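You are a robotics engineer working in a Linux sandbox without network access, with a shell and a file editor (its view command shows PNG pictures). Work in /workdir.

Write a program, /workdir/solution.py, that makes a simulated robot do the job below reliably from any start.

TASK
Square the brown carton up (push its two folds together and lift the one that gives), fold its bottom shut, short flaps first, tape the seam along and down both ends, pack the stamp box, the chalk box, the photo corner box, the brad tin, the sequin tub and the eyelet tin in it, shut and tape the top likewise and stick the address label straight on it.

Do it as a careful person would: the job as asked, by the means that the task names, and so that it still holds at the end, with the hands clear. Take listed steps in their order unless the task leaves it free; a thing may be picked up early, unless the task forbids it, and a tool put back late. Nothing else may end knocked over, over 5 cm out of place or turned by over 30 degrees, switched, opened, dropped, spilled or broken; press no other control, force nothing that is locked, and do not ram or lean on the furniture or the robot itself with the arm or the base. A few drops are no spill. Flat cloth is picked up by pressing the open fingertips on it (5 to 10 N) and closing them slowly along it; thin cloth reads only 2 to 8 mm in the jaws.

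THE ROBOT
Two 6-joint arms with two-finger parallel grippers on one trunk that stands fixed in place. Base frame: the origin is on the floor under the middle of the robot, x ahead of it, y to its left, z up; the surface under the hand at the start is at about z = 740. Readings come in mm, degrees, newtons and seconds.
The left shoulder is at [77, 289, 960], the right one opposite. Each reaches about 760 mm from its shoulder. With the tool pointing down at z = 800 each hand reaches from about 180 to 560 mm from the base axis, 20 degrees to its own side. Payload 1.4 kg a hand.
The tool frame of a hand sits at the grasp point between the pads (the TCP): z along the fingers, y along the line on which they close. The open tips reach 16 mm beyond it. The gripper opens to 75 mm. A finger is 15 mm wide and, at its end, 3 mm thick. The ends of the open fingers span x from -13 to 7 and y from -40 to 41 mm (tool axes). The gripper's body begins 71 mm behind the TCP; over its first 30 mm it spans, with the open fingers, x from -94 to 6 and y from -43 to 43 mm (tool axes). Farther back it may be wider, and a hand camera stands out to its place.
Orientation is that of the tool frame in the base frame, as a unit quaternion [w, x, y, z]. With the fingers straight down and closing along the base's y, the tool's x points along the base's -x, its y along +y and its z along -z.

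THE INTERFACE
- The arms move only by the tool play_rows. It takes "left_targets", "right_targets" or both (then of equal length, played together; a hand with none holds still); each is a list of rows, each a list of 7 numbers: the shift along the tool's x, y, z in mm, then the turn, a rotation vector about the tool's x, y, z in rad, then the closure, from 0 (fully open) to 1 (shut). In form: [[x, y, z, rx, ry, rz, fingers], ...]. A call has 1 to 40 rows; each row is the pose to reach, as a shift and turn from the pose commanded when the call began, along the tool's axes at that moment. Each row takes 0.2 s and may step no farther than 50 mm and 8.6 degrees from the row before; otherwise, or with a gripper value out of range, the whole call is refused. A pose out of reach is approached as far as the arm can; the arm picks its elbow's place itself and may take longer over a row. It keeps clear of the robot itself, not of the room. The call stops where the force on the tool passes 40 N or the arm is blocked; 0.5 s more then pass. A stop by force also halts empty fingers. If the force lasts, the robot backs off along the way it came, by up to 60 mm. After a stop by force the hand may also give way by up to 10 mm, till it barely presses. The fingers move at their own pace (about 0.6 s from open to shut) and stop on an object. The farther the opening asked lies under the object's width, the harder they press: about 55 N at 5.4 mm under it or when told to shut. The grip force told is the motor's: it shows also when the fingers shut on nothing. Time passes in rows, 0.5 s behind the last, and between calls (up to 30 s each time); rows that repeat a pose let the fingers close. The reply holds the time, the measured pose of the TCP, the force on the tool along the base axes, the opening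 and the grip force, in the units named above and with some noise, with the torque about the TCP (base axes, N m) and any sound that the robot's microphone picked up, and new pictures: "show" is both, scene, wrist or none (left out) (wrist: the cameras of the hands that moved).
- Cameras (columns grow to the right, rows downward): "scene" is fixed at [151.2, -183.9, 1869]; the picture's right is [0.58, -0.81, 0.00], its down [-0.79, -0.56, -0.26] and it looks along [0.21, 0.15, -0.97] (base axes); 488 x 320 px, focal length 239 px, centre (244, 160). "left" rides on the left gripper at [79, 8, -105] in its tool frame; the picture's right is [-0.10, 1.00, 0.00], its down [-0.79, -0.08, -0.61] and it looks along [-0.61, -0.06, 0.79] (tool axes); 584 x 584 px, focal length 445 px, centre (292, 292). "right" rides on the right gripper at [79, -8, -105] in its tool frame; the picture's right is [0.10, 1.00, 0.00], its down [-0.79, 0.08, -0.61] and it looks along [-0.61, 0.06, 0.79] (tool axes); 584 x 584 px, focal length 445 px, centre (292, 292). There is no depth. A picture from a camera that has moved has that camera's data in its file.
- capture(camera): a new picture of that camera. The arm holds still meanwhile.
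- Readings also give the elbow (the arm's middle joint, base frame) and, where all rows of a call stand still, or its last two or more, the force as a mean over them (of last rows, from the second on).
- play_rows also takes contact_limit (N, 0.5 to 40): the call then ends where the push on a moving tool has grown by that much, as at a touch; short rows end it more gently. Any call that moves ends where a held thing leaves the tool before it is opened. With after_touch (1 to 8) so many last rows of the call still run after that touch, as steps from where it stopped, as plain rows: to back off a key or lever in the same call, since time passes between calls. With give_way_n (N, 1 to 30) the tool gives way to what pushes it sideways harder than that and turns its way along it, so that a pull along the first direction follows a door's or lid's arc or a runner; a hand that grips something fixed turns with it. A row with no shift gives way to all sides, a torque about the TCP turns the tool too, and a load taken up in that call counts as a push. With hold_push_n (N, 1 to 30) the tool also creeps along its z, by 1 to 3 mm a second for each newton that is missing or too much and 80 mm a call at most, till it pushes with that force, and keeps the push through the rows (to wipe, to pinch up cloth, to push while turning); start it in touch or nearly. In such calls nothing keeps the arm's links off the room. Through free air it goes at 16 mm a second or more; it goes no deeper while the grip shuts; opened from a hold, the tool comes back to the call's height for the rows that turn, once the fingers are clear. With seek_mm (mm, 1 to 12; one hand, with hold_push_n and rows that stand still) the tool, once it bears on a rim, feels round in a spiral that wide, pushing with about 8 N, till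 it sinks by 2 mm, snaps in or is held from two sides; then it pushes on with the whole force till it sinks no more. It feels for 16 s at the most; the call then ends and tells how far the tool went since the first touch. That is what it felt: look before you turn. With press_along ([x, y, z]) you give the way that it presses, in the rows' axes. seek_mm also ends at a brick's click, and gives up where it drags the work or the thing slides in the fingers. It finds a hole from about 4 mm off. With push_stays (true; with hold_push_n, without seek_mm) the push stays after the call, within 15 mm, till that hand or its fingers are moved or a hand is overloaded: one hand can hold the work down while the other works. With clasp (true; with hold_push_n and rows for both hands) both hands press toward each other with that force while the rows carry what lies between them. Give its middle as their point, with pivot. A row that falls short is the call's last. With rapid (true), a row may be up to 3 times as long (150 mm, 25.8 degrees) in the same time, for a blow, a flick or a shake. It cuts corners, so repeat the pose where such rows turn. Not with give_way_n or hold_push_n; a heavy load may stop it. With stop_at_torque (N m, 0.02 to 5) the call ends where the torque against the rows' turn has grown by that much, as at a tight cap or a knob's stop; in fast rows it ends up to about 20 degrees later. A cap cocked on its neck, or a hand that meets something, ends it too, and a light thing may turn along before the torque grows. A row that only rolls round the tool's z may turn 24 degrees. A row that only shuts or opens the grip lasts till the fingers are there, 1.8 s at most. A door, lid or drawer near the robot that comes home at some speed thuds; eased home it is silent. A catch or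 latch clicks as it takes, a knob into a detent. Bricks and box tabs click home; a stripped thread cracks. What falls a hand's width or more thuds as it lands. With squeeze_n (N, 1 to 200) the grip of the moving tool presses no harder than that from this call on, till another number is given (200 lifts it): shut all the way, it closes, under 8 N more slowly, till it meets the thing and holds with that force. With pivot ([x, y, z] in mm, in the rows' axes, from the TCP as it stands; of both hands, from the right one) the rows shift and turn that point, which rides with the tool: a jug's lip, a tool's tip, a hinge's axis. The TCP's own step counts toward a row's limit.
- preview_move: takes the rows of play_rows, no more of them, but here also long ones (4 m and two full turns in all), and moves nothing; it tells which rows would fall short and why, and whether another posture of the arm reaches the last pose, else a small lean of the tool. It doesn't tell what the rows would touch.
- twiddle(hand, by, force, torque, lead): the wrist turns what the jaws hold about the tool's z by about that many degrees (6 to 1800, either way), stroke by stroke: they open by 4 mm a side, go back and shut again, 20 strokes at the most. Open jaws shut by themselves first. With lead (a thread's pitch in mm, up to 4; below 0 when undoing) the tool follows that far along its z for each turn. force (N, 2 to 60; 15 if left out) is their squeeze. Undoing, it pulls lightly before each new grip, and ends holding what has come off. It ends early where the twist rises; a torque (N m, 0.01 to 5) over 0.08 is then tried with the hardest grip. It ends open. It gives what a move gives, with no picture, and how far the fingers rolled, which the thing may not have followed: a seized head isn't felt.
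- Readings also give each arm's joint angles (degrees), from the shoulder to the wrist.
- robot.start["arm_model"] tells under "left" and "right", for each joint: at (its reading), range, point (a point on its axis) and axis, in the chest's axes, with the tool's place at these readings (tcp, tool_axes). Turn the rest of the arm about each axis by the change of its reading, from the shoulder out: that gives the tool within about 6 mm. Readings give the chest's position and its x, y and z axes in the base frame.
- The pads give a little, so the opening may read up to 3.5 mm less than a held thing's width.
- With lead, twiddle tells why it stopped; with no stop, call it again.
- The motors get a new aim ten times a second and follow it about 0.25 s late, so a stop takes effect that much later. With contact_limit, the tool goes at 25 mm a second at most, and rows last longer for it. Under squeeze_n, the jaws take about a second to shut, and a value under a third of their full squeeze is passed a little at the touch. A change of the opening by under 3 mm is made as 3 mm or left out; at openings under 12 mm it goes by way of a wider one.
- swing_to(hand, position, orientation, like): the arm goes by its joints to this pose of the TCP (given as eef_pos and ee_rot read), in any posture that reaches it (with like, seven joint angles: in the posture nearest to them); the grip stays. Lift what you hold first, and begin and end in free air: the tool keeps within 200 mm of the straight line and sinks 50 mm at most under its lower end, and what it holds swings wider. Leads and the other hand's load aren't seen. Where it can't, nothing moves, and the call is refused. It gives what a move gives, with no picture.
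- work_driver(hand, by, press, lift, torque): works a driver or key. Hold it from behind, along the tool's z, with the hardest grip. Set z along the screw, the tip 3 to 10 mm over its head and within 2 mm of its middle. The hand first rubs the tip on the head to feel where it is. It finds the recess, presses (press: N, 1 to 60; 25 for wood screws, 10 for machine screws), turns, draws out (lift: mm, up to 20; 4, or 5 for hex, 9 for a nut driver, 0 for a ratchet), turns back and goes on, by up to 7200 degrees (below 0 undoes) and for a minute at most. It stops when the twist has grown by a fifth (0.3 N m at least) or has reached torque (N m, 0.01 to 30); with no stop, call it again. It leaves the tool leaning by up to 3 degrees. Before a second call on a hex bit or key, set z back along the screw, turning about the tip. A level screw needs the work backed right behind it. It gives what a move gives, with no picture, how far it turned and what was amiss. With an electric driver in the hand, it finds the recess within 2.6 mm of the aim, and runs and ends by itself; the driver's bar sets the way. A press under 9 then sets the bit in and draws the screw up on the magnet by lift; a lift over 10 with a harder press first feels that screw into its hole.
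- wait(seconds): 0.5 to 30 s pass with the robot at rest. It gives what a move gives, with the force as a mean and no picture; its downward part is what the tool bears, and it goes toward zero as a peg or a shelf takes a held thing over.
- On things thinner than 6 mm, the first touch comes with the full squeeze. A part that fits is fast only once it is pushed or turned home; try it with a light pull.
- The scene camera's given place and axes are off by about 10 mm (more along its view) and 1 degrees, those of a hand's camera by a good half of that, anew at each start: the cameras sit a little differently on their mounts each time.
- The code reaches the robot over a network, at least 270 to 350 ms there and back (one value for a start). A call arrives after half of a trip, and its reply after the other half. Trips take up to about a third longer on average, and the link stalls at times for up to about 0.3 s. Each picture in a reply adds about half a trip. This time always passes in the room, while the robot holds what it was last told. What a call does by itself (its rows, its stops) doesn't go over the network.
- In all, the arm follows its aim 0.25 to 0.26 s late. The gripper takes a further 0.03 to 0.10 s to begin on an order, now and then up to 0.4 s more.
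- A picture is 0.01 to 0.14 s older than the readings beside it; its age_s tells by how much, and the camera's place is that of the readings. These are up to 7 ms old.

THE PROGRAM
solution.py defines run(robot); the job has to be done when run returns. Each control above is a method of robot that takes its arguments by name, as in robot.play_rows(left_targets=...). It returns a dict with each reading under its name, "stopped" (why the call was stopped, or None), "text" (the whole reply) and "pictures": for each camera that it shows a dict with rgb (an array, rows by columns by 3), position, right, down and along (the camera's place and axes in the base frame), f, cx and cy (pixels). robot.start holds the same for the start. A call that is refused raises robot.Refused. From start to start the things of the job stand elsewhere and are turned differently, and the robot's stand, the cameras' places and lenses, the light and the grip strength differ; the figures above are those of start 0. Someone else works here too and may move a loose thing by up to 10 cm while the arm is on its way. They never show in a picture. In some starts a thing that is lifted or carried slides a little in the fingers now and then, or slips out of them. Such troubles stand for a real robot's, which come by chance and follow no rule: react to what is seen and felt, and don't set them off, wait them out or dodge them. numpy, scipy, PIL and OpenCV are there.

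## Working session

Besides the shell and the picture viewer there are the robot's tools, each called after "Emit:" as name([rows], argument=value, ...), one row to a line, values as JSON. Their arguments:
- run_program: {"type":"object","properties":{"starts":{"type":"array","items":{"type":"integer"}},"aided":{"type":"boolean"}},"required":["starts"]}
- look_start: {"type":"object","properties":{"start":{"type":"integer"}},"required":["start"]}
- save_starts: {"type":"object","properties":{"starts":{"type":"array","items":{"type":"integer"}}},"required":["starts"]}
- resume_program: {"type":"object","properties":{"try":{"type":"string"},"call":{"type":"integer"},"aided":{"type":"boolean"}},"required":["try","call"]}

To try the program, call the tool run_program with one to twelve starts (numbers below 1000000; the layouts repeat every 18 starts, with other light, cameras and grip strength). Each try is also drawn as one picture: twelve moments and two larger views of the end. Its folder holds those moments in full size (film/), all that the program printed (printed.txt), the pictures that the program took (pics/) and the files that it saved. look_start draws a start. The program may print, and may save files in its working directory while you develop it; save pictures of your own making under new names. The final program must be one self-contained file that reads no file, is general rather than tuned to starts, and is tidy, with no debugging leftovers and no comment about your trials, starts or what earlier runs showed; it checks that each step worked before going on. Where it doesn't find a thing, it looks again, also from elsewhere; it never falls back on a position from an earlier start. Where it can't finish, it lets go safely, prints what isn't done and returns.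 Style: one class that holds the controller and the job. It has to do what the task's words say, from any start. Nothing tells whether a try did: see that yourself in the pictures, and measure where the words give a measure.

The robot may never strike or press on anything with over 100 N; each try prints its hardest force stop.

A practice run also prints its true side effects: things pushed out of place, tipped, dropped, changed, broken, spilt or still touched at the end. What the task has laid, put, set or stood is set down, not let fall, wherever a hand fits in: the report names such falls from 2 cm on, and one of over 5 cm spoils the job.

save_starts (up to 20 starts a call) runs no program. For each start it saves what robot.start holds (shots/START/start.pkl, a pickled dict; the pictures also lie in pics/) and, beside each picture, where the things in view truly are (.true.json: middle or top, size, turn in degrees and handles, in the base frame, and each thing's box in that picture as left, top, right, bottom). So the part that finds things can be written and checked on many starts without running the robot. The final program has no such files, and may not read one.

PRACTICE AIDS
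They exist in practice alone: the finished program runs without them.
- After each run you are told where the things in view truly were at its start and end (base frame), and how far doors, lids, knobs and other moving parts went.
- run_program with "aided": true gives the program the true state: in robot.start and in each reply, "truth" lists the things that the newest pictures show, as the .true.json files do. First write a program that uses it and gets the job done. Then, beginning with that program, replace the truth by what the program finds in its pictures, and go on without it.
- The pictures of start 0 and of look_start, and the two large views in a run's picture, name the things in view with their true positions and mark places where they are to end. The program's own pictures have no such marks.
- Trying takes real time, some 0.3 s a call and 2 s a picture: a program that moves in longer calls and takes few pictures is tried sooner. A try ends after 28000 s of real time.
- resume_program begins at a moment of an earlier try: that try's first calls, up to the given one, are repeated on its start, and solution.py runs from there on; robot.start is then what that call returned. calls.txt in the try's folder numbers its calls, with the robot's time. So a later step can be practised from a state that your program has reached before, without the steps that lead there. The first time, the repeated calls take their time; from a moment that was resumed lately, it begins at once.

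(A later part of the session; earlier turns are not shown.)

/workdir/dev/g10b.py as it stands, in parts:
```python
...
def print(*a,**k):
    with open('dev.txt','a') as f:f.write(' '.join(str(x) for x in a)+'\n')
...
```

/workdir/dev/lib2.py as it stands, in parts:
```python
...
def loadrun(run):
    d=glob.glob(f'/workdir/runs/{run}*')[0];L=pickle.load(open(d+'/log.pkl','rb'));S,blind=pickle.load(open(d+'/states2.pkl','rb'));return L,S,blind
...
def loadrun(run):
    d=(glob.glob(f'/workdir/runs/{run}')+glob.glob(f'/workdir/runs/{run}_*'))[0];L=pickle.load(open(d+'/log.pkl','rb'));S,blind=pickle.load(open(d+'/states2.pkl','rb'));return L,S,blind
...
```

```bash
cd /workdir; cat src/g_handle.py
```

```text
    # ------------------------------------------------------- taking and putting

    def hold(self, hand, name, origin, axes, balls, weight, centre):
        """Notes what a hand holds, from the thing's own frame in the tool frame and its balls and weight in that frame."""
        self.held[hand] = Held(name, self.width(hand), origin, axes, moved(balls, origin, axes), weight, origin + axes @ centre)
        self.blocks.pop(name, None)

    def carrier(self, name):
        return next((hand for hand in HANDS if self.held[hand].name == name), None)

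    def approach(self, name, plan, grip):
        """Brings open fingers round a thing. The plan gives the hand and its pose; it is made anew where the thing is seen to have moved."""
        if name not in self.blocks:
            self.search(name)
        for _ in range(4):
            (hand, p, R), before = plan(), self.blocks[name]
            self.rest(OTHER[hand])
            self.travel(hand, p + 70 * way_out(R), R, grip)
            if not self.find(name, [self.snap(hand)]):
                self.search(name)
            now = self.blocks[name]
            shift, twist = (now.centre - before.centre) * [1, 1, 0], wrap(yaw_of(now) - yaw_of(before), 180)
            if np.linalg.norm(shift) < 8 and abs(twist) < 6 and np.linalg.norm(self.aim[hand].p - p - 70 * way_out(R)) < 1:
                p, R = before.centre + shift + turn(Z, twist) @ (p - before.centre), turn(Z, twist) @ R
                for up in (45, 25, 0, 0):
                    self.go(hand, Aim(p + up * way_out(R), R), speed=55, rest=3, exact=True)
                    if up == 0 and np.linalg.norm(self.miss(hand)) < 7:
                        return hand
                raise Trouble(f"the fingers do not get round the {name}")
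        raise Trouble(f"the {name} does not stay in its place")

    def seize(self, hand, name, width, force):
        self.grip(hand, 1.0, squeeze_n=force)
        if not -7 < self.width(hand) - width < 4:
            raise Trouble(f"the {name} is not between the fingers")

    def release(self, hand, grip):
        self.held[hand], self.contact[hand] = NOTHING, FINGERTIP
        self.grip(hand, grip, squeeze_n=200)

    # The items.

    @staticmethod
    def item_grasp(name, centre, yaw, tilt):
        item, R = ITEMS[name], down(yaw, tilt)
        pads = centre + (item.size[2] / 2 - 12) * Z + (8 * np.tan(np.radians(tilt)) - item.behind) * heading(yaw)
        return pads - 12 * R[:, 2], R

    def grasp_rooms(self, hand, name):
        """A function of an item's middle and the tool's yaw and tilt that yields the room on the way down to it."""
        grip = opening(ITEMS[name].size[1] + 24)
        room, over_table = self.room(hand, grip, (name, "table"), True), self.room(hand, grip, (name,), True)

        def rooms(*grasp):
            p, R = self.item_grasp(name, *grasp)
            yield over_table(p, R) + 10
            yield from (room(p + up * Z, R) for up in (0, 70, 35))
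        return rooms

    def plan_grasp(self, name, block):
        """The hand, yaw and tilt for taking an item, as near as can be to the tilt that packs it level; and their room."""
        rooms = {hand: self.grasp_rooms(hand, name) for hand in ITEMS[name].hands}
        yaws = range(-180, 180, 10) if is_round(name) else (yaw_of(block), yaw_of(block) + 180)
        options = [(0.25 * abs(tilt - ITEMS[name].tilt) + 6 * (SIDE[hand] * (block.centre[1] - 100) < 0), (hand, yaw, tilt))
                   for hand in rooms for yaw in yaws for tilt in range(-12, 61, 3)]
        return roomiest(options, lambda grasp: rooms[grasp[0]](block.centre, *grasp[1:]), 14)

    def table_room(self, name, block, spaces=(), slack=0.0):
        """How clear a thing that lay like that would be of the others, of some spaces and, with some slack, of the table's edge."""
        rim, others = footprint_balls(block), [block for key, block in self.blocks.items() if not key.startswith((name, "table"))]
        return min(gap_to_blocks(rim, stacked([*others, *spaces])), rim[:, 0].min() - self.mat[0] + EDGE_BEFORE_MAT + slack)

    def make_way(self, name):
        """Sets aside the nearest of an item's neighbours that a hand can take, and tells whether there was one."""
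        block = self.blocks[name]
        apart = {other: np.linalg.norm(self.blocks[other].centre - block.centre) for other in ITEMS if other in self.blocks and other != name}
        for other in sorted(apart, key=apart.get):
            if apart[other] < 190 and not self.is_packed(other) and self.plan_grasp(other, self.blocks[other])[1] > 8:
                self.set_aside(other, block._replace(half=vec(170, 170, 50)))
                return True
        return False

    def shift_item(self, name):
        """Drags an item under two fingertips to a place where the fingers can get round it, if possible not up the mat's edge."""
        block, grip = self.blocks[name], opening(14)
        mat = Block(vec(*self.mat[:2], TABLE), turn(Z, self.mat[2]), vec(*MAT_HALF - 8, 50))
        edges = [mat] if gap_to_blocks(footprint_balls(block), stacked([mat])) > 0 else []
        rooms = {hand: self.room(hand, grip, (name,), True) for hand in HANDS}
        shifted = lambda shift: block._replace(centre=block.centre + shift)

        def aim(yaw, tilt, shift, push=NO_PUSH):
            return Aim(tip_at(block.centre + block.half[2] * Z + shift, down(yaw, tilt)), down(yaw, tilt), grip, push)

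        def plan_press(shift):
            options = [(0.1 * abs(tilt), (hand, yaw, tilt)) for hand in HANDS for yaw in range(-120, 121, 20) for tilt in range(-40, 46, 5)]
            return roomiest(options, lambda way: (rooms[way[0]](*aim(*way[1:], at)) for at in (0, shift, 45 * Z, shift + 45 * Z)), 14)

        def shift_rooms(spaces, shift):
            yield from (self.table_room(name, shifted(part * shift), spaces) + 12 * (1 - part) for part in (1, 0.7, 0.4))
            yield self.plan_grasp(name, shifted(shift))[1]
            yield plan_press(shift)[1]
        options = [(0.04 * length, length * heading(way)) for length in (45, 70, 100, 130) for way in range(0, 360, 20)]
        shift, room = roomiest(options, partial(shift_rooms, edges), 14)
        if room < 1:
            if self.make_way(name):
                return
            shift, room = roomiest(options, partial(shift_rooms, []), 14)
        if room < 1:
            raise Trouble(f"the {name} is out of reach")
        hand, *lean = plan_press(shift)[0]
        self.rest(OTHER[hand])
        self.travel(hand, *aim(*lean, 45 * Z)[:3])
        self.go(hand, aim(*lean, 4 * Z), aim(*lean, 0, -3 * Z), speed=60, exact=True)
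        self.go(hand, *[aim(*lean, part * shift, unit(shift) - 3 * Z) for part in (0.2, 1)], speed=40, rest=2)
        self.go(hand, aim(*lean, shift), aim(*lean, shift + 45 * Z), speed=80)
        self.blocks[name] = shifted(shift)
        self.search(name)

    def reach_for(self, name):
        """The hand, yaw and tilt for taking an item, which is first dragged clear where it must be or where two grasps have failed."""
        if name not in self.blocks:
            self.search(name)
        for _ in range(5):
            grasp, room = self.plan_grasp(name, self.blocks[name])
            if room > 3 and self.grasps < 3:
                return grasp
            self.grasps = 0
            self.shift_item(name)
        raise Trouble(f"the {name} is out of reach")

    def take_item(self, name):
        """Lifts an item, and gives the hand and its tilt."""
        def plan():
            hand, *lean = self.reach_for(name)
            return hand, *self.item_grasp(name, self.blocks[name].centre, *lean)
        hand, width = self.carrier(name), ITEMS[name].size[1]
        if not hand:
            self.grasps += 1
            hand = self.approach(name, plan, opening(width + 24))
            self.seize(hand, name, width, 25)
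            self.grasps = 0
            p, R = self.pose(hand)
            axes = R.T @ frame(Z, cross(R[:, 1], Z))
            self.hold(hand, name, (self.blocks[name].centre - p) @ R * [1, 0, 1], axes, item_balls(name), 0.6, np.zeros(3))
            self.go(hand, Aim(self.aim[hand].p + 70 * Z), speed=100)
        return hand, np.degrees(np.arcsin(self.held[hand].axes[2, 0]))

    def set_item_down(self, hand, place, yaw, tilt):
        """Lowers the held item, as level as the room allows, to a place on the table or on the carton's floor."""
        self.rest(OTHER[hand])
        held = self.held[hand]
        size = ITEMS[held.name].size
        grip = opening(size[1] + 8)
        room = self.room(hand, grip, ("table",))

        def lowest(x):
            R = down(yaw + x[0], x[1], x[2])
            height = abs(x[3]) + 6 - ((held.balls[:, :3] - held.origin) @ R[2]).min()
            return place + vec(x[4], x[5], height) - R @ held.origin, R, height - size[2] / 2

        def merit(x):
            p, R, fall = lowest(x)
            return min(room(p, R), 7) - 0.2 * fall - 0.4 * max(0, fall - 16) - 0.3 * np.hypot(*x[4:]) - (0.02 if is_round(held.name) else 0.15) * abs(x[0])
        best = best_climb(merit, [(0, tilt, side, 8, 0, 0) for side in (0, -22, 22)], (6, 6, 8, 5, 4, 4), self.random, 18)[0]
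        way, last = [lowest(best)[:2]], np.r_[lowest(best)[0][:2], best[:3]]
        while way[-1][0][2] < place[2] + (70 if place[2] < MAT_TOP + 1 else 225):
            pose = lambda x: (vec(*x[:2], way[-1][0][2] + 25), down(yaw + x[2], *x[3:]))
            last = climb(lambda x: min(room(*pose(x)), 25) - 0.012 * ((x - last) ** 2).sum(), last, (4, 4, 3, 4, 4), self.random, 8)[0]
            way.append(pose(last))
        if min(room(*pose) for pose in way) < -1:
            raise Trouble(f"there is no room for the {held.name}")
        self.travel(hand, *way[-1], speed=150)
        for i in range(len(way) - 2, -1, -2):
            self.go(hand, *way[max(i - 1, 0):i + 1][::-1], speed=60, rest=3, exact=True)
            if np.linalg.norm(self.miss(hand)) > 14:
                raise Trouble(f"the {held.name} is caught on its way down")
        self.blocks[held.name] = Block(place + vec(*best[4:], size[2] / 2), turn(Z, yaw + best[0]), size / 2)
        self.release(hand, grip)
        self.go(hand, *way[1:], speed=80)

    def set_aside(self, name, *spaces):
        """Puts an item on a free place outside the working space and any others, from which it can be taken with a tilt nearer to that for packing."""
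        hand, tilt = self.take_item(name)
        item, rooms, spaces = ITEMS[name], self.grasp_rooms(hand, name), [*spaces, *self.working_space()]

        def place_rooms(next_tilt, option):
            centre, yaw = option
            yield self.table_room(name, Block(centre, turn(Z, yaw), item.size / 2), spaces) / 2.5
            yield from rooms(centre, yaw, tilt)
            yield from rooms(centre, yaw, next_tilt)
        places = cuboid(range(220, 740, 20), SIDE[hand] * np.arange(230, 720, 20), (TABLE + item.size[2] / 2,))
        options = [(0.01 * abs(abs(centre[1]) - 330), (centre, yaw)) for centre in places for yaw in range(-120, 121, 30)]
        for leeway in (0, 10, 22, 90):
            (centre, yaw), room = roomiest(options, partial(place_rooms, np.clip(tilt, item.tilt - leeway, item.tilt + leeway)), 14)
            if room > 2:
                return self.set_item_down(hand, vec(*centre[:2], TABLE), yaw, tilt)
        raise Trouble(f"there is no free place for the {name}")

    def working_space(self):
        """The strip of table on which the carton is worked; while it is flat, also its way there and the room for bracing it."""
        space = [Block(vec(500, 55, TABLE), np.eye(3), vec(400, 245, 50))]
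        if self.box.skew < 45:
            space.append(Block(vec(self.squaring_place()[0], 300, TABLE), np.eye(3), vec(110, 55, 50)))
            space += [Block(vec(x, y, TABLE), turn(Z, yaw), vec(200, 145, 50)) for x, y, yaw in np.linspace(self.box[:3], self.squaring_place(), 5)]
        return space

    def clear_away(self, name):
        if name not in self.blocks or gap_to_blocks(footprint_balls(self.blocks[name]), stacked(self.working_space())) < 0:
            self.set_aside(name)

    # The tape gun. For taping the hand holds it reversed, with the camera over the roll.

    @staticmethod
    def gun_grasp(place, reverse):
        R = turn(Z, place[2])
        return vec(*place[:2], GUN_HEIGHT) + R @ (vec(25, 0, -9) if reverse else vec(15, 0, -8)), R @ down(180 * reverse)

    def plan_gun_grasp(self, *reversals):
        """The left hand's pose for taking the gun, the first of some ways round for which there is room; and that room."""
        room = self.room("left", 0.2, ("gun", "table"), True)
        grasps = [self.gun_grasp(gun_place(self.blocks["gun"]), reverse) for reverse in reversals]
        return max([((p, R), min(5, room(p, R), room(p + 70 * Z, R))) for p, R in grasps], key=lambda grasp: grasp[1])

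    def gun_is_home(self):
        gun = self.blocks.get("gun")
        return gun and gun_roll(gun) == 0 and np.linalg.norm(gun_place(gun) - self.gun_home) <= 30

    def gun_lies_well(self, *reversals):
        gun = self.blocks.get("gun")
        return gun and gun_roll(gun) == 0 and (self.gun_is_home() or self.plan_gun_grasp(*reversals)[1] > -5)

    def gun_is_parked(self):
        return self.gun_lies_well(True) and not self.gun_is_home() and self.blocks["gun"].centre[1] > 380

    def take_gun(self, *reversals):
        def plan():
            if not self.gun_lies_well(*reversals):
                raise Trouble("the gun lies badly")
            return "left", *self.plan_gun_grasp(*reversals)[0]
        if not self.carrier("gun"):
            self.gun_goal = None
            self.approach("gun", plan, 0.2)
            self.seize("left", "gun", 20, 200)
            gun, R = self.blocks["gun"], self.pose("left")[1]
            self.lift_gun("left", down(180 * (R[:, 0] @ gun.axes[:, 0] > 0)).T)

    def hold_gun(self, hand, origin, axes):
        self.hold(hand, "gun", origin, axes, GUN_BALLS, *GUN_WEIGHT)
        self.contact[hand] = origin + axes @ ROLLER

    def lift_gun(self, hand, axes):
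        p, R = self.pose(hand)
        self.hold_gun(hand, (on_gun(self.blocks["gun"]) - p) @ R * [1, 0, 1], axes)
        self.go(hand, Aim(self.aim[hand].p + 70 * Z), speed=100)

    def lay_gun(self, place):
        hand, gun = self.carrier("gun"), gun_block(*place)
        held = self.held[hand]
        R = gun.axes @ held.axes.T
        p = on_gun(gun) - R @ held.origin
        self.travel(hand, p + 50 * Z, R, speed=150)
        self.go(hand, Aim(p + 2 * Z), speed=60, exact=True)
        self.held[hand] = held._replace(weight=0.0)
        self.go(hand, Aim(p - 2 * Z), speed=40)
        self.blocks["gun"] = gun
        self.release(hand, 0.2 if self.gun_goal is None else 0.3)
        self.go(hand, Aim(p + 70 * way_out(R)), speed=100)

    def any_gun_grasps(self, hand):
        """Grasps on the gun's handle for which a hand has room, each as a cost and the tool's pose in the gun's frame."""
        gun, room = self.blocks["gun"], self.room(hand, 0.3, ("gun",), True)
        for along, reverse, tilt, side in product(range(-40, 36, 15), (0, 180), range(-45, 46, 15), range(-30, 31, 15)):
            R, middle = turn(gun.axes[:, 0], side) @ down(yaw_of(gun) + reverse, tilt), on_gun(gun, along * X)
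            p = middle + np.clip((middle[2] - TABLE - 5 - np.abs(R[2, :2]) @ (10, 29)) / -R[2, 2] - 16, -8, 8) * R[:, 2]
            point, axes = (p - on_gun(gun)) @ gun.axes, gun.axes.T @ R
            past_head = gap_to_blocks(moved(hand_balls(0.3), point, axes), stacked([GUN_HEAD]))
            least = min(past_head, room(p, R) + 8, room(p + 70 * way_out(R), R), 12)
            if least > 3:
                yield 0.1 * (abs(tilt) - along) + 0.02 * side ** 2 - least + 2 * self.random.random(), point, axes

    def plan_gun_move(self, rolls):
        """A hand, its grasp, and a free place to which that brings the gun, at the least of some rolls that the hand can turn to."""
        rooms = {hand: self.room(hand, 0.3, ("gun",), True) for hand in HANDS}
        places = [place for place in cuboid(range(260, 640, 40), range(120, 620, 40), range(0, 360, 20))
                  if self.table_room("gun", gun_block(*place)) > 30 and max(rooms["left"](*self.gun_grasp(place, way)) for way in (False, True)) > -3]
        places.sort(key=lambda place: np.linalg.norm(place[:2] - [400, 450]) + 100 * self.random.random())
        ways = [(cost + 8 * (hand == "right") + 0.002 * roll ** 2, hand, point, axes, roll)
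                for hand in HANDS for cost, point, axes in self.any_gun_grasps(hand) for roll in rolls if gun_block(0, 0, 0, roll).axes[2] @ axes[:, 2] < 0.01]
        for _, hand, point, axes, roll in sorted(ways, key=lambda way: way[0]):
            for place in places:
                laid = gun_block(*place, roll)
                p, R = on_gun(laid, point), laid.axes @ axes
                if rooms[hand](p, R) > -5 and min(rooms[hand](p + 50 * Z, R), rooms[hand](p + 70 * way_out(R), R)) > 5:
                    return hand, point, axes, (*place, roll)
        raise Trouble("the gun is out of reach")

    def move_gun(self, rolls=(0, -40, 40, -90, 90, 180)):
        """Brings a gun that lies badly to a free place, rolled as far toward its plate as the hand can turn; the rest it tips by itself."""
        if not self.carrier("gun"):
            hand, point, axes, self.gun_goal = self.plan_gun_move(rolls)
            self.approach("gun", lambda: (hand, on_gun(self.blocks["gun"], point), self.blocks["gun"].axes @ axes), 0.3)
            self.grip(hand, 1.0, squeeze_n=200)
            if not 13 < self.width(hand) < 42:
                raise Trouble("the gun is not between the fingers")
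            self.lift_gun(hand, axes.T)
        try:
            self.lay_gun(self.gun_goal)
        finally:
            self.drop = gun_block(*self.gun_goal).centre
            self.blocks.pop("gun", None)

    def parking_place(self):
        """A free place beside the working space where the left hand can take the gun either way round."""
        room = self.room("left", 0.2, ("gun", "table"), True)

        def rooms(place):
            yield from (room(p + up * Z, R) for p, R in (self.gun_grasp(place, way) for way in (True, False)) for up in (0, 70))
            yield self.table_room("gun", gun_block(*place), self.working_space()) / 2.5 + 6
        places = cuboid(range(260, 500, 10), range(400, 560, 15), range(70, 131, 10))
        return roomiest([(0.02 * np.linalg.norm(place - [330, 450, 90]), place) for place in places], rooms, 25)[0]

    def locate_gun(self):
        """Whether the gun's place is known. A lost one is looked for, and then once more from over where it seems to be."""
        return "gun" in self.blocks or self.look_for("gun") and self.look_for("gun")

    def park_gun(self):
        if self.carrier("gun") and self.gun_goal is not None:
            self.move_gun()
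        for _ in range(0 if self.carrier("gun") else 5):
            if not self.locate_gun():
                raise Trouble("the gun is not found")
            if self.gun_lies_well(False, True):
                break
            self.move_gun()
        self.take_gun(False, True)
        self.lay_gun(self.parking_place())

    def keep_gun_parked(self):
        if not self.gun_is_parked():
            self.park_gun()
            self.inspect()

    def return_gun(self):
        """Lays the gun where it was found, or as near to that as there is room."""
        self.take_gun(False)
        room = self.room("left", 0.2, ("table",), True)

        def rooms(place):
            yield from (room(p + up * Z, R) for p, R in [self.gun_grasp(place, False)] for up in (0, 70))
            yield self.table_room("gun", gun_block(*place), slack=30) + 8
        shifts = cuboid(range(-20, 21, 10), range(-20, 21, 10), (-5, 0, 5))
        self.lay_gun(roomiest([(0.2 * np.linalg.norm(shift * [1, 1, 3]), self.gun_home + shift) for shift in shifts], rooms, 15)[0])
```

```bash
cd /workdir; cat src/y_job.py src/z_run.py; cat dev/g10.py dev/g10b.py; cat dev/mk2.sh; sed -n 1,140p src/e_look.py
```

```text
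    # ----------------------------------------------------------------- the job

    def back_off(self, hand):
        """Opens a hand's fingers a little unless they carry something, and draws it back where there is most room."""
        self.adopt(hand, self.command[hand])
        if not self.held[hand].name and self.width(hand) > 2:
            self.grip(hand, min(self.aim[hand].grip, opening(self.width(hand) + 20)), squeeze_n=200)
        p, R, grip, _ = self.aim[hand]
        room, back = self.room(hand, grip), -R[:, 2]
        ways = (Z, back, back + Z, back * [1, 1, 0] + 1e-6, SIDE[hand] * Y, SIDE[hand] * Y + Z)
        shifts = [(0, 0 * Z)] + [(0, 50 * unit(way)) for way in ways]
        shift = roomiest(shifts, lambda shift: (room(p + part * shift, R) + 20 * (1 - part) for part in (1, 0.5)))[0]
        self.go(hand, Aim(p + shift), speed=60)

    def let_go(self):
        """Takes all pushes off and backs both hands off; a hand that the other one hems in tries again after it."""
        for hand in HANDS:
            if self.has_dropped(hand) or f"({hand} hand): the held thing left" in self.reading.get("text", ""):
                self.held[hand], self.drop = NOTHING, vec(*self.pose(hand)[0][:2], TABLE)
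            if not self.held[hand].name:
                self.contact[hand] = FINGERTIP
        with suppress(Trouble):
            self.move({hand: [Aim(push=NO_PUSH)] for hand in HANDS})
        hemmed = set(HANDS)
        for hand in 2 * HANDS:
            with suppress(Trouble):
                if hand in hemmed:
                    self.back_off(hand)
                    hemmed.remove(hand)

    def attempt(self, step, *args):
        """Does a step, and tells whether it worked; after a trouble it lets go, looks at the carton again and tries anew."""
        self.wariness = 0.0
        for tries in range(8):
            try:
                for hand in HANDS:
                    self.affirm(hand)
                if tries and self.doubts is not None:
                    self.inspect(self.box, *self.doubts)
                self.doubts = None if self.box is None or step in (self.stick_label, self.check_label, self.tidy_up) else []
                step(*args)
                return True
            except (Trouble, ValueError) as trouble:
                print(f"In {step.__name__}, {trouble}.")
                self.let_go()
        return False

    def tidy_up(self):
        """Puts down what the hands still hold, lays the tape gun back and draws both hands back."""
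        for name in filter(self.carrier, ITEMS):
            self.set_aside(name)
        if self.gun_home is not None and not self.gun_is_home():
            if not self.gun_is_parked():
                self.park_gun()
            self.return_gun()
        for hand in HANDS:
            self.rest(hand)

    def steps(self):
        """The job's steps in their order, each with what it is called and its arguments."""
        closing = lambda end: [(f"folding the {end}'s short flaps", self.fold_short_flaps), (f"folding the {end}'s long flaps", self.fold_long_flaps),
                               (f"taping the {end}", self.tape_seam)]
        return [("finding the things", self.find_things), ("moving the tape gun aside", self.park_gun),
                *[(f"moving the {name} aside", self.clear_away, name) for name in ITEMS],
                ("squaring the carton up", self.square_up), ("standing it bottom up", self.stand_up), *closing("bottom"),
                ("keeping the tape gun out of the way", self.keep_gun_parked), ("turning it upright", self.turn_upright), ("turning it for packing", self.turn_for_packing),
                *[(f"packing the {name}", self.pack, name) for name in ITEMS], ("looking into the carton", self.check_packing), *closing("top"),
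                ("sticking the label on", self.stick_label), ("getting the label straight", self.check_label)]

    def work(self):
        undone = []
        for title, *step in self.steps():
            if undone or not self.attempt(*step):
                undone.append(title)
        if not self.attempt(self.tidy_up):
            undone.append("tidying up")
        print(f"Not done: {', '.join(undone)}." if undone else "The carton is packed, taped and labelled.")


def run(robot):
    Job(robot).work()
_fg=Job.fit_gun
def fg(j,V,roll,starts,*a):
    b,q=_fg(j,V,roll,starts,*a);t=j.robot.T.get('red tape gun')
    if q<.88 or len(starts)>1:
        print(f'   fit {j.robot.n} v{len(V)} roll{roll} q{q:.2f}',b.centre.round(),round(yaw_of(b)),'true',t and np.round(t['centre']),t and t['yaw'],t and t['tilt'])
    return b,q
Job.fit_gun=fg
_pm=Job.plan_gun_move
def pm(j,rolls):
    t=time.process_time();r=_pm(j,rolls);R=j.blocks['gun'].axes@r[2];print('  move',gun_roll(j.blocks['gun']),r[0],r[1].round(),R[:,2].round(2),vec(*r[3]),'cpu',round(time.process_time()-t));return r
Job.plan_gun_move=pm
_lg=Job.lay_gun
def lg(j,p):
    h=j.carrier('gun');w=j.held[h].width,j.width(h);_lg(j,p);print('  laid',w)
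Job.lay_gun=lg
def make(j,*rolls):
    for r in rolls:
        j.locate_gun()
        j.move_gun(r)
def drop(j,pitch,roll,z):
    j.take_gun(True);room=j.room('left',1.0)
    def pose(o):
        R=turn(Z,o[2])@turn(-Y,pitch)@turn(X,roll)@j.held['left'].axes.T;return vec(o[0],o[1],z)-R@j.contact['left'],R
    o,r=roomiest([(0.03*np.hypot(o[0]-430,o[1]-430),o) for o in cuboid(range(300,600,30),range(300,560,30),range(-60,121,15))],lambda o:[room(*pose(o))],15)
    j.travel('left',*pose(o));j.grip('left',0.2);j.let_go()
def experiment(j):
    j.attempt(j.find_things);j.attempt(j.park_gun);k=int(j.robot.start['left_eef_pos'][0]*10)
    jobs=[(make,(-90,),(-140,)),(drop,-80,-90,830),(make,(90,),(140,)),(drop,-130,-90,880),(drop,-50,-70,850),(drop,-100,-100,820)]
    for f,*a in (jobs[k%6:]+jobs)[:4]:
        print('==',f.__name__,a,j.robot.n)
        try:f(j,*a)
        except Trouble as e:print('  make failed',e);j.let_go()
        if not j.attempt(j.park_gun):break
        j.note(j.robot.capture(camera='scene'));t=j.robot.T.get('red tape gun');print('  parked',j.gun_is_parked(),np.round(t['centre']),t['yaw'],t['tilt'],j.blocks['gun'].centre.round())
import builtins
def print(*a,**k):
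    with open('dev.txt','a') as f:f.write(' '.join(str(x) for x in a)+'\n')
_att=Job.attempt
def att(j,step,*a):
    n=[0]
    def limited(*a):
        n[0]+=1
        if n[0]>4:raise RuntimeError('gave up')
        step(*a)
    limited.__name__=step.__name__
    return _att(j,limited,*a)
Job.attempt=att
#!/bin/bash
cd /workdir/dev; cat ../src/[a-y]_*.py dev2.py "$@" > /workdir/solution.py; python3 -m py_compile /workdir/solution.py

    # ------------------------------------------------------------------- sight

    def snap(self, hand):
        picture = self.note(self.robot.capture(camera=hand))["pictures"][hand]
        if hand not in self.mount:
            p, R = self.read_pose(hand)
            axes = np.column_stack([picture["right"], picture["down"], picture["along"]])
            self.mount[hand] = (np.array(picture["position"]) - p) @ R, R.T @ axes
        lens = picture["f"], picture["cx"], picture["cy"]
        return View(hand, self.links(hand), np.asarray(picture["rgb"]), lens, self.body(OTHER[hand]), {})

    def camera(self, view):
        p, R = forward(self.arm[view.hand], view.q)[:2]
        offset, axes = self.mount[view.hand]
        return p + R @ offset, R @ axes

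    def face(self, hand, target, distance, azimuth, elevation):
        """Points a hand's camera at a target, as nearly from the wished direction as the room allows."""
        room, offset = self.room(hand, 0.0), self.mount[hand][0]

        def pose(x):
            ray = turn(Z, x[0]) @ vec(cos(x[1]), 0, -sin(x[1]))
            R = turn(ray, x[3]) @ down(x[0], 61 - x[1])
            return target - x[2] * ray - R @ offset, R

        def score(x):
            return min(room(*pose(x)), 35) - 0.3 * np.hypot(x[0] - azimuth, x[1] - elevation) - 0.05 * np.hypot(x[2] - distance, x[3])
        for swing in (0, 15, -15):
            with suppress(NoWay):
                return self.travel(hand, *pose(climb(score, (azimuth + swing, elevation, distance, 0), (20, 15, 30, 30), self.random, 15)[0]), 0.0)
        raise NoWay(f"the {hand} camera cannot be turned to {np.round(target)}")

    def look(self, hand, *sight):
        self.face(hand, *sight)
        return self.snap(hand)

    def mask(self, view, colours):
        """The pixels of a view that have one of the colours."""
        if not view.masks:
            red, blue, bright = tints(view.rgb)
            red, blue = red - self.cast[view.hand][0], blue - self.cast[view.hand][1]
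            strength, direction = np.hypot(red, blue), np.degrees(np.arctan2(blue, red))
            for name, (least, most, way, tolerance) in COLOURS.items():
                view.masks[name] = (strength > least) & (strength < most) & (np.abs(wrap(direction - way)) < tolerance) & (bright > 25)
            lit = np.percentile(bright[~self.blind[view.hand]], 75)
            view.masks["paper"] = (strength < 9) & (bright > 0.68 * lit)
            view.masks["slate"] = (strength < 14) & (bright < 0.48 * lit)
            view.masks["glare"] = view.rgb.min(axis=2) > 247
        return np.any([view.masks[name] for name in colours], axis=0)

    def redness_at(self, view, points, normals):
        """The red tint at some points of surfaces; nan where the view does not show them."""
        eye, axes = self.camera(view)
        (f, cx, cy), seen = view.lens, (points - eye) @ axes
        where = (seen[:, :2] / seen[:, 2:] * f + [cx - 0.5, cy - 0.5]).T[::-1]
        red = np.where(self.blind[view.hand], np.nan, tints(view.rgb)[0])
        rays = (points - eye) / np.linalg.norm(seen, axis=1)[:, None]
        shown = ((rays * normals).sum(axis=1) < -0.2) & self.unhidden(view, rays, ("box", "leaflet", "gun", "feeder", *ITEMS)) & (seen[:, 2] > 0)
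        return np.where(shown, ndimage.map_coordinates(red, where, order=0, cval=np.nan), np.nan)

    def unhidden(self, view, rays, ignore):
        """Which rays of a view meet neither the robot nor a known thing other than those to ignore."""
        eye = self.camera(view)[0]
        blocks = [b for name, b in self.blocks.items() if not name.startswith(ignore + ("table", "wall"))] + ROBOT_BLOCKS[:1]
        balls = view.other[:, :3] - eye
        distance = np.linalg.norm(balls, axis=1)
        past_arm = rays @ balls.T < np.sqrt(np.maximum(distance ** 2 - (view.other[:, 3] + 8) ** 2, 0))
        return (outside(rays, eye, [corners(block) for block in blocks]) > 0.004) & (past_arm.all(axis=1) | ("arm" in ignore))

    def footprint(self, views, colours, height, ignore):
        """Where the pixels of some colours lie if they are at a height, and the area that each stands for."""
        points, areas = [], []
        for view in views:
            eye, axes = self.camera(view)
            pixels = np.argwhere((self.mask(view, colours) & ~self.blind[view.hand])[::3, ::3])[:, ::-1] * 3.0
            rays = rays_of(view, pixels) @ axes.T
            rays = rays[(rays[:, 2] < -0.3) & self.unhidden(view, rays, ignore)]
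            distance = (height - eye[2]) / rays[:, 2]
            points.append((eye + rays * distance[:, None])[:, :2])
            areas.append((3 * distance / view.lens[0]) ** 2)
        return np.vstack(points), np.concatenate(areas)

    def spot(self, views, colours, height, size, ignore):
        """The place on the table where the views show most of some colours within a patch of that size."""
        points, areas = self.footprint(views, colours, height, ignore)
        cells = np.arange(self.mat[0] - EDGE_BEFORE_MAT - 10, 850, 8.0), np.arange(self.mat[1] - WALL_BESIDE_MAT, 900, 8.0)
        votes = ndimage.gaussian_filter(np.histogram2d(*points.T, cells, weights=areas)[0], size / 24, mode="constant")
        return vec(*(edges[i] + 4 for edges, i in zip(cells, np.unravel_index(np.argmax(votes), votes.shape))))

    def evidence(self, view, parts, leeway, colours, ignore):
        """Rays round some parts with how much each speaks for the thing, and rays along the border of its colours.

        Paper is judged only against the table, since the room behind it is white too.
        """
        eye, axes = self.camera(view)
        mask = ndimage.binary_opening(ndimage.binary_closing(self.mask(view, colours), iterations=2))
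        grid = np.argwhere(~self.blind[view.hand][::3, ::3])[:, ::-1] * 3
        slack = leeway / np.linalg.norm(np.vstack(parts).mean(axis=0) - eye)

        def nearby(pixels):
            rays = rays_of(view, pixels) @ axes.T
            keep = outside(rays, eye, [np.vstack(parts)]) < slack
            if "paper" in colours:
                keep &= rays[:, 2] * (self.mat[0] + EDGE_BEYOND_MAT - eye[0]) < rays[:, 0] * (TABLE - eye[2])
            keep[keep] = self.unhidden(view, rays[keep], ignore)
            return pixels[keep], rays[keep]
        pixels, rays = nearby(grid)
        some = self.random.permutation(len(rays))[:2000]
        u, v = pixels[some].T
        bare = self.mask(view, [name for name in ("wood", "mat") if name not in colours])
        votes = np.where(mask[v, u], 1, np.where(bare[v, u], -1, np.where(self.mask(view, ["glare"])[v, u], 0, -0.2)))
        edge = nearby(border(view.rgb, mask, ~self.blind[view.hand], 1500, self.random)[0])[1][:300]
        return eye, rays[some], votes * np.sqrt(len(rays) / max(len(some), 1)), edge

    def fit(self, views, shape, starts, spread, colours, ignore, leeway=25.0):
        """Fits the outline of a shape, a function from parameters to convex parts, to the views.

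        Gives the parameters, and how well the outline and the colours agree, from 0 to 1.
        """
        seen = [self.evidence(view, shape(starts[0]), leeway + 2 * spread[0], colours, ignore) for view in views]
        seen = sorted(seen, key=lambda sight: -np.maximum(sight[2], 0).sum())[:5]

        def overlap(x):
            parts, strangeness = shape(x), (((x - np.array(starts)) / spread) ** 2).sum(axis=1).min()
            return sum(votes @ np.clip(0.5 - 100 * outside(rays, eye, parts), 0, 1) for eye, rays, votes, _ in seen) - strangeness

        def misses(x):
            parts = shape(x)
            return np.concatenate([445 * outside(edge, eye, parts) for eye, _, _, edge in seen])
        best = best_climb(overlap, starts, spread, self.random, 4 + 2 * len(spread), 25)[0]
        best = settle(misses, best, np.array(spread) / 10, (4, 3, 2, 1.5, 1.5))
        beyond = np.concatenate([outside(rays, eye, shape(best)) * np.linalg.norm(shape(best)[0][0] - eye) for eye, rays, _, _ in seen])
        votes = np.concatenate([sight[2] for sight in seen])
        right, wrong = votes[(votes > 0) & (beyond < 1)], votes[np.where(votes > 0, (beyond > 1) & (beyond < leeway), beyond < -1)]
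        return best, right.sum() / (right.sum() + np.abs(wrong).sum() + 20)

    # ------------------------------------------------------------- calibration

    def survey(self):
```

```bash
cd /workdir; sed -n 140,230p src/e_look.py; cat dev/lib2.py; grep -n "gun" src/j_tape.py src/d_motion.py src/l_label.py src/h_carton.py src/k_pack.py
```

```text
    def survey(self):
        """Views of the whole table from postures that turn every joint, with the hands high above it."""
        self.blocks["unknown near"] = Block(vec(500, 0, 800), np.eye(3), vec(400, 900, 60))
        self.blocks["unknown far"] = Block(vec(750, 0, 900), np.eye(3), vec(200, 900, 150))
        outer, inner = sorted(HANDS, key=lambda hand: -SIDE[hand] * self.aim[hand].p[1])
        views = []
        self.rest(outer)
        for hand in (inner, outer):
            postures = np.radians(SURVEY_POSTURES) * ([-1, 1, 1, 1, -1, -1] if hand == "left" else 1)
            poses = [forward(RATED[hand], q)[:2] for q in postures]
            poses += [(vec(x, SIDE[hand] * y, z), down(SIDE[hand] * yaw, tilt)) for x, y, z, yaw, tilt in SURVEY_SIDES]
            for pose in poses:
                self.travel(hand, *pose, 0.0)
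                views.append(self.snap(hand))
        del self.blocks["unknown near"], self.blocks["unknown far"]
        return views

    def rest(self, hand):
        place = vec(260, SIDE[hand] * 340, 965)
        if not self.busy(hand) and np.linalg.norm(self.aim[hand].p - place) > 15:
            self.travel(hand, place, down(0, -5))

    def meet_camera(self, hand, views):
        """Learns a camera's colour cast and what its gripper hides; gives the rays to the open fingertips."""
        red, blue, bright = np.array([tints(view.rgb) for view in views]).transpose(1, 0, 2, 3)
        green = (red < -35) & (blue < -5) & (bright > 50)
        if green.sum() < 5000:
            raise Trouble("the cutting mat is not in sight")
        self.cast[hand] = vec(np.median(red[green]), np.median(blue[green])) - MAT_TINT
        peak = np.sort(bright, axis=0)[-2]
        patches = ndimage.label(ndimage.binary_opening(peak < 0.56 * np.median(peak[:200])))[0]
        gripper = np.isin(patches, patches[-60:][patches[-60:] > 0])
        self.blind[hand] = ndimage.binary_dilation(gripper, iterations=3)
        tips = []
        for first in (90, 292):
            v, u = np.nonzero(gripper[:, first:first + 202])
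            tips.append((first + u[v < v.min() + 5].mean(), v[v < v.min() + 5].mean()))
        return rays_of(views[0], np.array(tips))

    def calibrate(self, views):
        """Finds the errors of both arms and cameras, with the places of the mat and the flat carton, from the mat's outline."""
        tips = {hand: self.meet_camera(hand, [view for view in views if view.hand == hand]) for hand in HANDS}
        mounts, edges = dict(self.mount), []
        mat = rectangle_round(self.footprint(views, ["mat"], MAT_TOP, ())[0], 2 * MAT_HALF)
        mat_parts = [cuboid(*np.outer(MAT_HALF, (-1, 1)), (TABLE, MAT_TOP))]
        for view in views:
            green = ndimage.binary_opening(ndimage.binary_closing(self.mask(view, ["mat"]), iterations=3), iterations=2)
            lit = green & (view.rgb[..., 1] > 0.62 * np.median(view.rgb[green, 1] if green.any() else 0))
            clear = ndimage.binary_dilation(lit, iterations=7) & ~self.blind[view.hand]
            (pixels, normals), (eye, axes) = border(view.rgb, green, clear, 150, self.random), self.camera(view)
            inner, outer = (outside(rays_of(view, pixels + way * normals) @ axes.T, eye, placed(mat_parts, *mat)) for way in (-1, 1))
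            edges.append((rays_of(view, pixels), outer > inner))
        card = self.footprint(views, ["card"], MAT_TOP + 10, ())[0]
        flat = rectangle_round(card[np.linalg.norm(card - mat[:2], axis=1) < 260], FLAT_SIZE) - [0, 0, 90]
        flat_parts = carton_parts(Carton(0, 0, 0, ON_SIDE, FLAT_SKEW, OPEN, OPEN))
        flat_parts = [flat_parts[0]] + [np.vstack(flat_parts[i:i + 2]) for i in (1, 3, 5, 7)]

        def misses(x):
            found = []
            for hand, errors in zip(HANDS, x[6:].reshape(2, -1)):
                self.arm[hand] = arm_with_errors(hand, errors[:11])
                offset, axes = self.mount[hand] = mounts[hand][0] + mounts[hand][1] @ errors[11:14], mounts[hand][1] @ turn(errors[14:])
                seen = (OPEN_FINGERTIPS - offset) @ axes
                found += [110 * (seen / np.linalg.norm(seen, axis=1)[:, None] - tips[hand])[:, :2].ravel()] * 16
            under, over = placed(mat_parts, *x[:3]), placed(flat_parts, *x[3:6])
            for view, (edge, on_rim) in zip(views, edges):
                eye, axes = self.camera(view)
                rays = edge @ axes.T
                found.append(445 * np.where(on_rim, outside(rays, eye, under), outside(rays, eye, over)))
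            return np.concatenate(found)
        leeway = np.r_[99, 99, 5, 99, 99, 30, np.tile(USUAL_ERRORS, 2)] / 2.5
        best = settle(misses, np.r_[mat, flat, np.zeros(34)], leeway, (80, 60, 40, 25, 15, 10, 6, 4, 3, 2, 1.5, 1.5))
        agreement = np.mean(np.abs(misses(best)) < 2)
        if agreement < 0.7:
            self.arm, self.mount = dict(RATED), mounts
            raise Trouble("the views of the mat do not agree")
        for hand in HANDS:
            self.anchor(hand)
        self.mat = best[:3]
        self.blocks["wall"] = Block(vec(500, self.mat[1] - WALL_BESIDE_MAT - 100, 1000), np.eye(3), vec(900, 100, 900))
        self.set_box(Carton(*best[3:6], ON_SIDE, FLAT_SKEW, OPEN, OPEN))

    def set_box(self, box):
        self.box = box
        self.blocks.update(panels(box))
import pickle,glob,sys,time
exec(compile(''.join(open(f).read() for f in sorted(glob.glob('/workdir/src/[a-y]_*.py'))+['/workdir/dev/dev2.py']),'ALL','exec'))
class Dry:
    Refused=RuntimeError
    def __init__(s,start):
        s.start=start;s.pics=start.get('pictures');s.r={k:v for k,v in start.items() if k not in('pictures','arm_model')};s.n=0;s.cmd={};s.q={};s.T={}
        for h in HANDS:
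            w,x,y,z=start[h+'_ee_rot'];s.cmd[h]=(A(*start[h+'_eef_pos']),Rotation.from_quat([x,y,z,w]).as_matrix());s.q[h]=inverse(RATED[h],*s.cmd[h])[0]
    def play_rows(s,**k):
        s.n+=1
        for h in HANDS:
            if h+'_targets' in k:
                p0,R0=s.cmd[h]
                for r in np.array(k[h+'_targets']):
                    p,R=p0+R0@r[:3],R0@Rotation.from_rotvec(r[3:6]).as_matrix();qc=inverse(RATED[h],p,R)[0]-DROOP;L=lag_limit(qc)-BACKLASH;s.q[h]=np.clip(s.q[h],qc-L,qc+L)
                s.cmd[h]=(p,R);s.put(h,r[6]);n=len(k[h+'_targets'])
        s.r['time']+=n*.2+.8
        return dict(s.r,stopped=None,text='',pictures={})
    def put(s,h,grip):
        p,R=forward(RATED[h],s.q[h])[:2];x,y,z,w=Rotation.from_matrix(R).as_quat();q=np.degrees(s.q[h])*([-1,1,1,1,1,-1] if h=='left' else [1,1,1,1,-1,1])+[0,0,90,0,90,0]
        s.r.update({h+'_eef_pos':list(p),h+'_ee_rot':[w,x,y,z],h+'_joint angles':list(np.insert(q,2,0)),h+'_width':75*(1-grip)})
    def swing_to(s,**k):return s.capture()
    def capture(s,**k):s.n+=1;return dict(s.r,stopped=None,text='',pictures=s.pics)
    def wait(s,seconds):s.r['time']+=seconds;return s.capture()
def dry(n):return Job(Dry(pickle.load(open(f'/workdir/shots/{n}/start.pkl','rb'))))
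def loadrun(run):
    d=glob.glob(f'/workdir/runs/{run}*')[0];L=pickle.load(open(d+'/log.pkl','rb'));S,blind=pickle.load(open(d+'/states2.pkl','rb'));return L,S,blind
def job_at(run,idx=-1):
    L,S,blind=loadrun(run);r=dict(L['log'][0][2])
    for l in (L['log'][:idx+1] if idx>=0 else L['log']):r.update(l[2])
    j=Job(Dry(r));restore(j,S[(round(r['time'],1),)+tuple(np.round(r['left_eef_pos']))+tuple(np.round(r['right_eef_pos']))],blind)
    for h in HANDS:j.robot.cmd[h]=forward(RATED[h],j.command[h])[:2]
    return j
def truths(L):return {t['name'].replace('brown carton ','').replace('brown ',''):t for l in L['log'] for t in l[2].get('truth',[])}
def project(j,v,P):
    eye,ax=j.camera(v);s=(np.atleast_2d(P)-eye)@ax;f,cx,cy=v.lens
    return s[:,:2]/np.maximum(s[:,2:],1e-3)*f+[cx-.5,cy-.5],s[:,2]
EDG=[(a,b) for a in range(8) for b in range(a) if bin(a^b).count('1')==1]
def overlay(j,v,blocks=None,parts=(),mask=None):
    im=v.rgb.copy()
    if mask:m=j.mask(v,mask);im[m&~ndimage.binary_erosion(m)]=(255,0,255)
    for n,b in (j.blocks if blocks is None else blocks).items():
        if n=='table':continue
        C=corners(b)
        for a,c in EDG:
            uv,z=project(j,v,np.linspace(C[a],C[c],30));uv=uv[z>30]
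            if len(uv)>1:cv2.polylines(im,[np.round(np.clip(uv,-3000,3000)*8).astype(np.int32)],False,(0,255,255),1,cv2.LINE_AA,3)
    for p in parts:
        uv,z=project(j,v,p)
        if z.min()>20:cv2.polylines(im,[np.round(cv2.convexHull(uv.astype(np.float32))*8).astype(np.int32)],True,(0,0,255),1,cv2.LINE_AA,3)
    return im
def show(ims,cols=3,scale=.7,out='/workdir/v/a.png'):
    ims=[cv2.resize(i,None,fx=scale,fy=scale,interpolation=cv2.INTER_AREA) for i in ims];ims+=[ims[0]*0]*(-len(ims)%cols)
    cv2.imwrite(out,np.vstack([np.hstack(ims[i:i+cols]) for i in range(0,len(ims),cols)])[...,::-1])
def alltruth(run):
    L,_,_=loadrun(run);return truths(L)
def views_of(run):return [rich(v[1]) for v in loadrun(run)[0]['views']]
def found(run):
    "job after the survey, with all things found (cached)"
    import os
    j=job_at(run,33);f=f'/workdir/dev/cache/{run}.pkl';os.makedirs('/workdir/dev/cache',exist_ok=True)
    if not os.path.exists(f):
        k=job_at(run,33);L,S,blind=loadrun(run);V=views_of(run)[:16];k.arm=dict(RATED);k.blocks={'table':k.blocks['table']}
        k.mount=rich(pickle.loads(L['views'][15][2]))['mount'];k.calibrate(V)
        print([k.find(n,V) for n in('leaflet','feeder','gun',*ITEMS)]);k.gun_home=gun_place(k.blocks['gun']);pickle.dump(dump(k),open(f,'wb'))
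    j.__dict__.update(rich(pickle.loads(pickle.load(open(f,'rb')))));return j
AUD={};TRACE=[]
def make_dry():
    Job.snap=lambda j,h:None;Job.find=lambda j,n,v:True;Job.miss=lambda j,h:np.zeros(3);Job.heard=lambda j,s:True
    Job.touch_point=lambda j,h:j.aim[h].p+j.aim[h].R@j.contact[h]
    def insp(j,*g):
        g=g[0] if g else j.box
        for h in HANDS:
            if not j.busy(h):j.face(h,middle_of(g),430,-SIDE[h]*50,55)
        j.set_box(g)
    Job.inspect=insp;Job.seize=lambda j,h,n,w,f:j.grip(h,1.0)
    Job.is_taped=lambda j:len([j.look(*s) or 0 for s in [('right',top_of(j.box)-114*heading(j.box.yaw)-40*Z,300,j.box.yaw+20,50),('left',top_of(j.box)+114*heading(j.box.yaw)-40*Z,280,j.box.yaw-125,40)]])
    Job.check_packing=lambda j:[j.blocks.pop(n) for n in ITEMS];Job.follow_near_end=lambda j,p:j.set_box(j.box._replace(upper=SHUT))
    def fl(j):
        j.nl=getattr(j,'nl',0)+1;j.look('left',top_of(j.box),300,-50,65);return vec(*top_of(j.box)[:2],j.box.yaw) if j.nl>1 else None
    Job.find_laid_label=fl
    Job.roller=lambda j:(j.touch_point('left')-top_of(j.box))@turn(Z,j.box.yaw)-(20*Z if (j.touch_point('left')-top_of(j.box))@heading(j.box.yaw)>120 and j.aim['left'].push[2]<-4 else 0)
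    play=Job.play
    def audited(j,paths,**k):
        rows={h:j.commands(h,p) for h,p in paths.items()}
        names=[n for n in j.blocks if not n.startswith(('box','table'))]
        for i in range(1,len(next(iter(rows.values())))):
            B={};C={}
            for h in HANDS:
                c,_,a=rows[h][i] if h in rows else (j.command[h],0,j.aim[h]);q,r=inverse(j.arm[h],a.p,a.R)
                B[h]=arm_balls(j.arm[h],q,np.vstack([hand_balls(a.grip),j.held[h].balls]));C[h]=arm_balls(RATED[h],c,hand_balls(a.grip))
                if h in rows:
                    AUD['joint']=min(AUD.get('joint',99),r);AUD['robot']=min(AUD.get('robot',99),gap_to_robot(j.arm[h],B[h]))
                    for n in names:AUD[n]=min(AUD.get(n,99),gap_to_blocks(B[h],stacked([j.blocks[n]])))
            AUD['arms']=min(AUD.get('arms',99),gap_between(*B.values()));AUD['cmd']=min(AUD.get('cmd',99),gap_between(*C.values())-30)
            if TRACE and gap_between(*C.values())-30<TRACE[0]:
                D=cdist(C['left'][:,:3],C['right'][:,:3])-C['left'][:,3:]-C['right'][:,3];import inspect
                kk=([f.function for f in inspect.stack()[1:7] if f.function not in('move','go','both','play','<module>')][:2],j.robot.n)
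                TRACE.append((kk,round(D.min()),[int(x) for x in np.unravel_index(D.argmin(),D.shape)],round(gap_between(*B.values()))))
        return play(j,paths,**k)
    Job.play=audited
def do(j,name,*a,lim=12):
    AUD.clear();t=time.time();t0=j.reading['time']
    try:getattr(j,name)(*a);e=''
    except Trouble as x:e='TROUBLE '+str(x)
    low={k:round(v) for k,v in AUD.items() if v<(3 if k=='joint' else lim)}
    if AUD or e:print(f"  {name}{[x for x in a if isinstance(x,str)] or ''} {j.reading['time']-t0:.0f}s cpu{time.time()-t:.0f}",low or '',e)
    return not e
def rows_of(run,n,hand):
    "joint commands of call n"
    L,_,_=loadrun(run);j=job_at(run,n-1);p0,R0=forward(RATED[hand],j.command[hand])[:2]
    return j,[(inverse(RATED[hand],p0+R0@r[:3],R0@Rotation.from_rotvec(r[3:6]).as_matrix())[0],r[6]) for r in np.array(L['log'][n][1][hand+'_targets'])]
RUNS={17:'131_start71',0:'104_start0',2:'104_start2',4:'104_start4',5:'104_start5',10:'099_start10',**{k:f'105_start{k}' for k in(1,3,6,7,8,9,11,12,13,14,15,16)}}
def loadrun(run):
    d=(glob.glob(f'/workdir/runs/{run}')+glob.glob(f'/workdir/runs/{run}_*'))[0];L=pickle.load(open(d+'/log.pkl','rb'));S,blind=pickle.load(open(d+'/states2.pkl','rb'));return L,S,blind
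def surveyed(run):
    k=job_at(run,33);L,S,blind=loadrun(run);V=[rich(v[1]) for v in L['views'][:16]];k.arm=dict(RATED);k.blocks={'table':k.blocks['table']}
    k.mount=rich(pickle.loads(L['views'][15][2]))['mount'];T={t['name']:t for l in L['log'][:34] for t in l[2].get('truth',[])};return k,V,T
def found(run):
    run=RUNS.get(run,run);j=job_at(run,33);j.__dict__.update(rich(pickle.loads(pickle.load(open(f'/workdir/dev/cache/{run}.pkl','rb')))));j.blocks['feeder label']=Block(vec(*j.label[:2],LABEL_HEIGHT),turn(Z,j.label[2]),vec(*LABEL_HALF,0)+4);return j
def dry_at(r,i):
    j=found(r);st,rd,cmd,q=pickle.load(open(f'/workdir/dev/cache/dry{r}_{i}.pkl','rb'));j.__dict__.update(rich(pickle.loads(st)));j.reading=rd;j.robot.r=dict(rd);j.robot.cmd=cmd;j.robot.q=q;return j

def calibrated(k):
    j,V,T=surveyed(RUNS[k]);st,bl=pickle.load(open(f'/workdir/dev/cache/cal{k}.pkl','rb'));restore(j,st,bl);return j,V,T
src/j_tape.py:5:        """The left hand's aim, by where the gun's roller is along a carton's seam and over its top."""
src/j_tape.py:38:        """The carton's place, within a leeway of some starts; where and how the right hand holds it; the gun's first pitch; and their room."""
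src/j_tape.py:39:        blocks, homes = self.obstacles(("box",)), [gun_block(*self.gun_home)] if leeway and self.box.lower[1] > 45 else []
src/j_tape.py:42:        armed.hold_gun("left", vec(-25, 0, -9), down(180).T)
src/j_tape.py:84:        """Where the gun's roller is: along and across the seam, and over the carton's top."""
src/j_tape.py:88:        """Rolls the gun a step on; what the roller misses in the free directions is made up in the next step."""
src/j_tape.py:103:        """Presses the roller on the near wall till the tape is heard to take; it does only on the seam, and the gun may droop in the fingers."""
src/j_tape.py:104:        gun = self.held["left"]
src/j_tape.py:106:            self.contact["left"], self.steering = gun.origin + gun.axes @ (ROLLER - droop * Z), np.zeros(3)
src/j_tape.py:138:        """Rolls along the seam, leaning the gun ever farther so that its blade clears the far edge, till the roller drops over it."""
src/j_tape.py:180:        """Tapes the seam in one pass. After a failed pass the gun is taken anew and the carton is put back in its place."""
src/j_tape.py:181:        if not self.gun_is_parked() or self.box.upper[1] > 89:
src/j_tape.py:184:            if self.carrier("gun"):
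src/j_tape.py:185:                self.park_gun()
src/j_tape.py:186:            self.locate_gun()
src/j_tape.py:191:            self.keep_gun_parked()
src/j_tape.py:203:        self.take_gun(True)
src/j_tape.py:208:        self.lay_gun(self.parking_place())
src/d_motion.py:58:        self.mat = self.box = self.gun_home = self.gun_goal = self.label = self.taping_place = None
src/d_motion.py:277:                found += [gap_between(balls[load], theirs) - 35] if self.held[hand].name == "gun" else []
```

```bash
cd /workdir/dev; ls ../runs | tail -12; cat > t5.py <<'E'
exec(open('lib2.py').read())
import sys
for run in sys.argv[1:]:
    L,S,blind=loadrun(run)
    V=L['views']
    print(run,len(V),len(V[0]))
    out=[]
    for i,v in enumerate(V):
        n=v[0]
        t=[t for t in L['log'][n][2].get('truth',[]) if t['name']=='red tape gun'] if n<len(L['log']) else []
        if t and i>15:out.append((i,n,[round(x) for x in t[0]['centre']],round(t[0]['yaw']),round(t[0]['tilt'])))
    print(out)
E
OMP_NUM_THREADS=1 python t5.py 146_start5 146_start2 $(cd ../runs; ls -d 144_* 145_* | grep -v png)  2>&1 | cut -c1-1500
```

```text
142_start125
143_start12
143_start4
143_start5
143_start7
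144_start12
144_start5
144_start7
145_start4
145_start5
146_start12
146_start5
146_start5 32 4
[(16, 40, [421, 232, 769], 1, 0), (17, 52, [379, 581, 769], 100, 0), (18, 64, [485, 375, 769], 22, 0), (19, 66, [485, 375, 769], 22, 0), (20, 68, [485, 375, 769], 22, 0), (21, 70, [485, 375, 769], 22, 0), (22, 79, [485, 375, 769], 22, 0), (23, 92, [380, 584, 769], 100, 0), (24, 120, [319, 328, 767], 64, 176), (25, 122, [319, 328, 767], 64, 176), (26, 124, [319, 328, 767], 64, 176), (27, 126, [319, 328, 767], 64, 176), (28, 128, [319, 328, 767], 64, 176), (29, 130, [319, 328, 767], 64, 176), (30, 132, [319, 328, 767], 64, 176), (31, 145, [419, 384, 767], -80, 176)]
Traceback (most recent call last):
  File "/workdir/dev/t5.py", line 4, in <module>
    L,S,blind=loadrun(run)
              ~~~~~~~^^^^^
  File "<string>", line 115, in loadrun
IndexError: list index out of range
```

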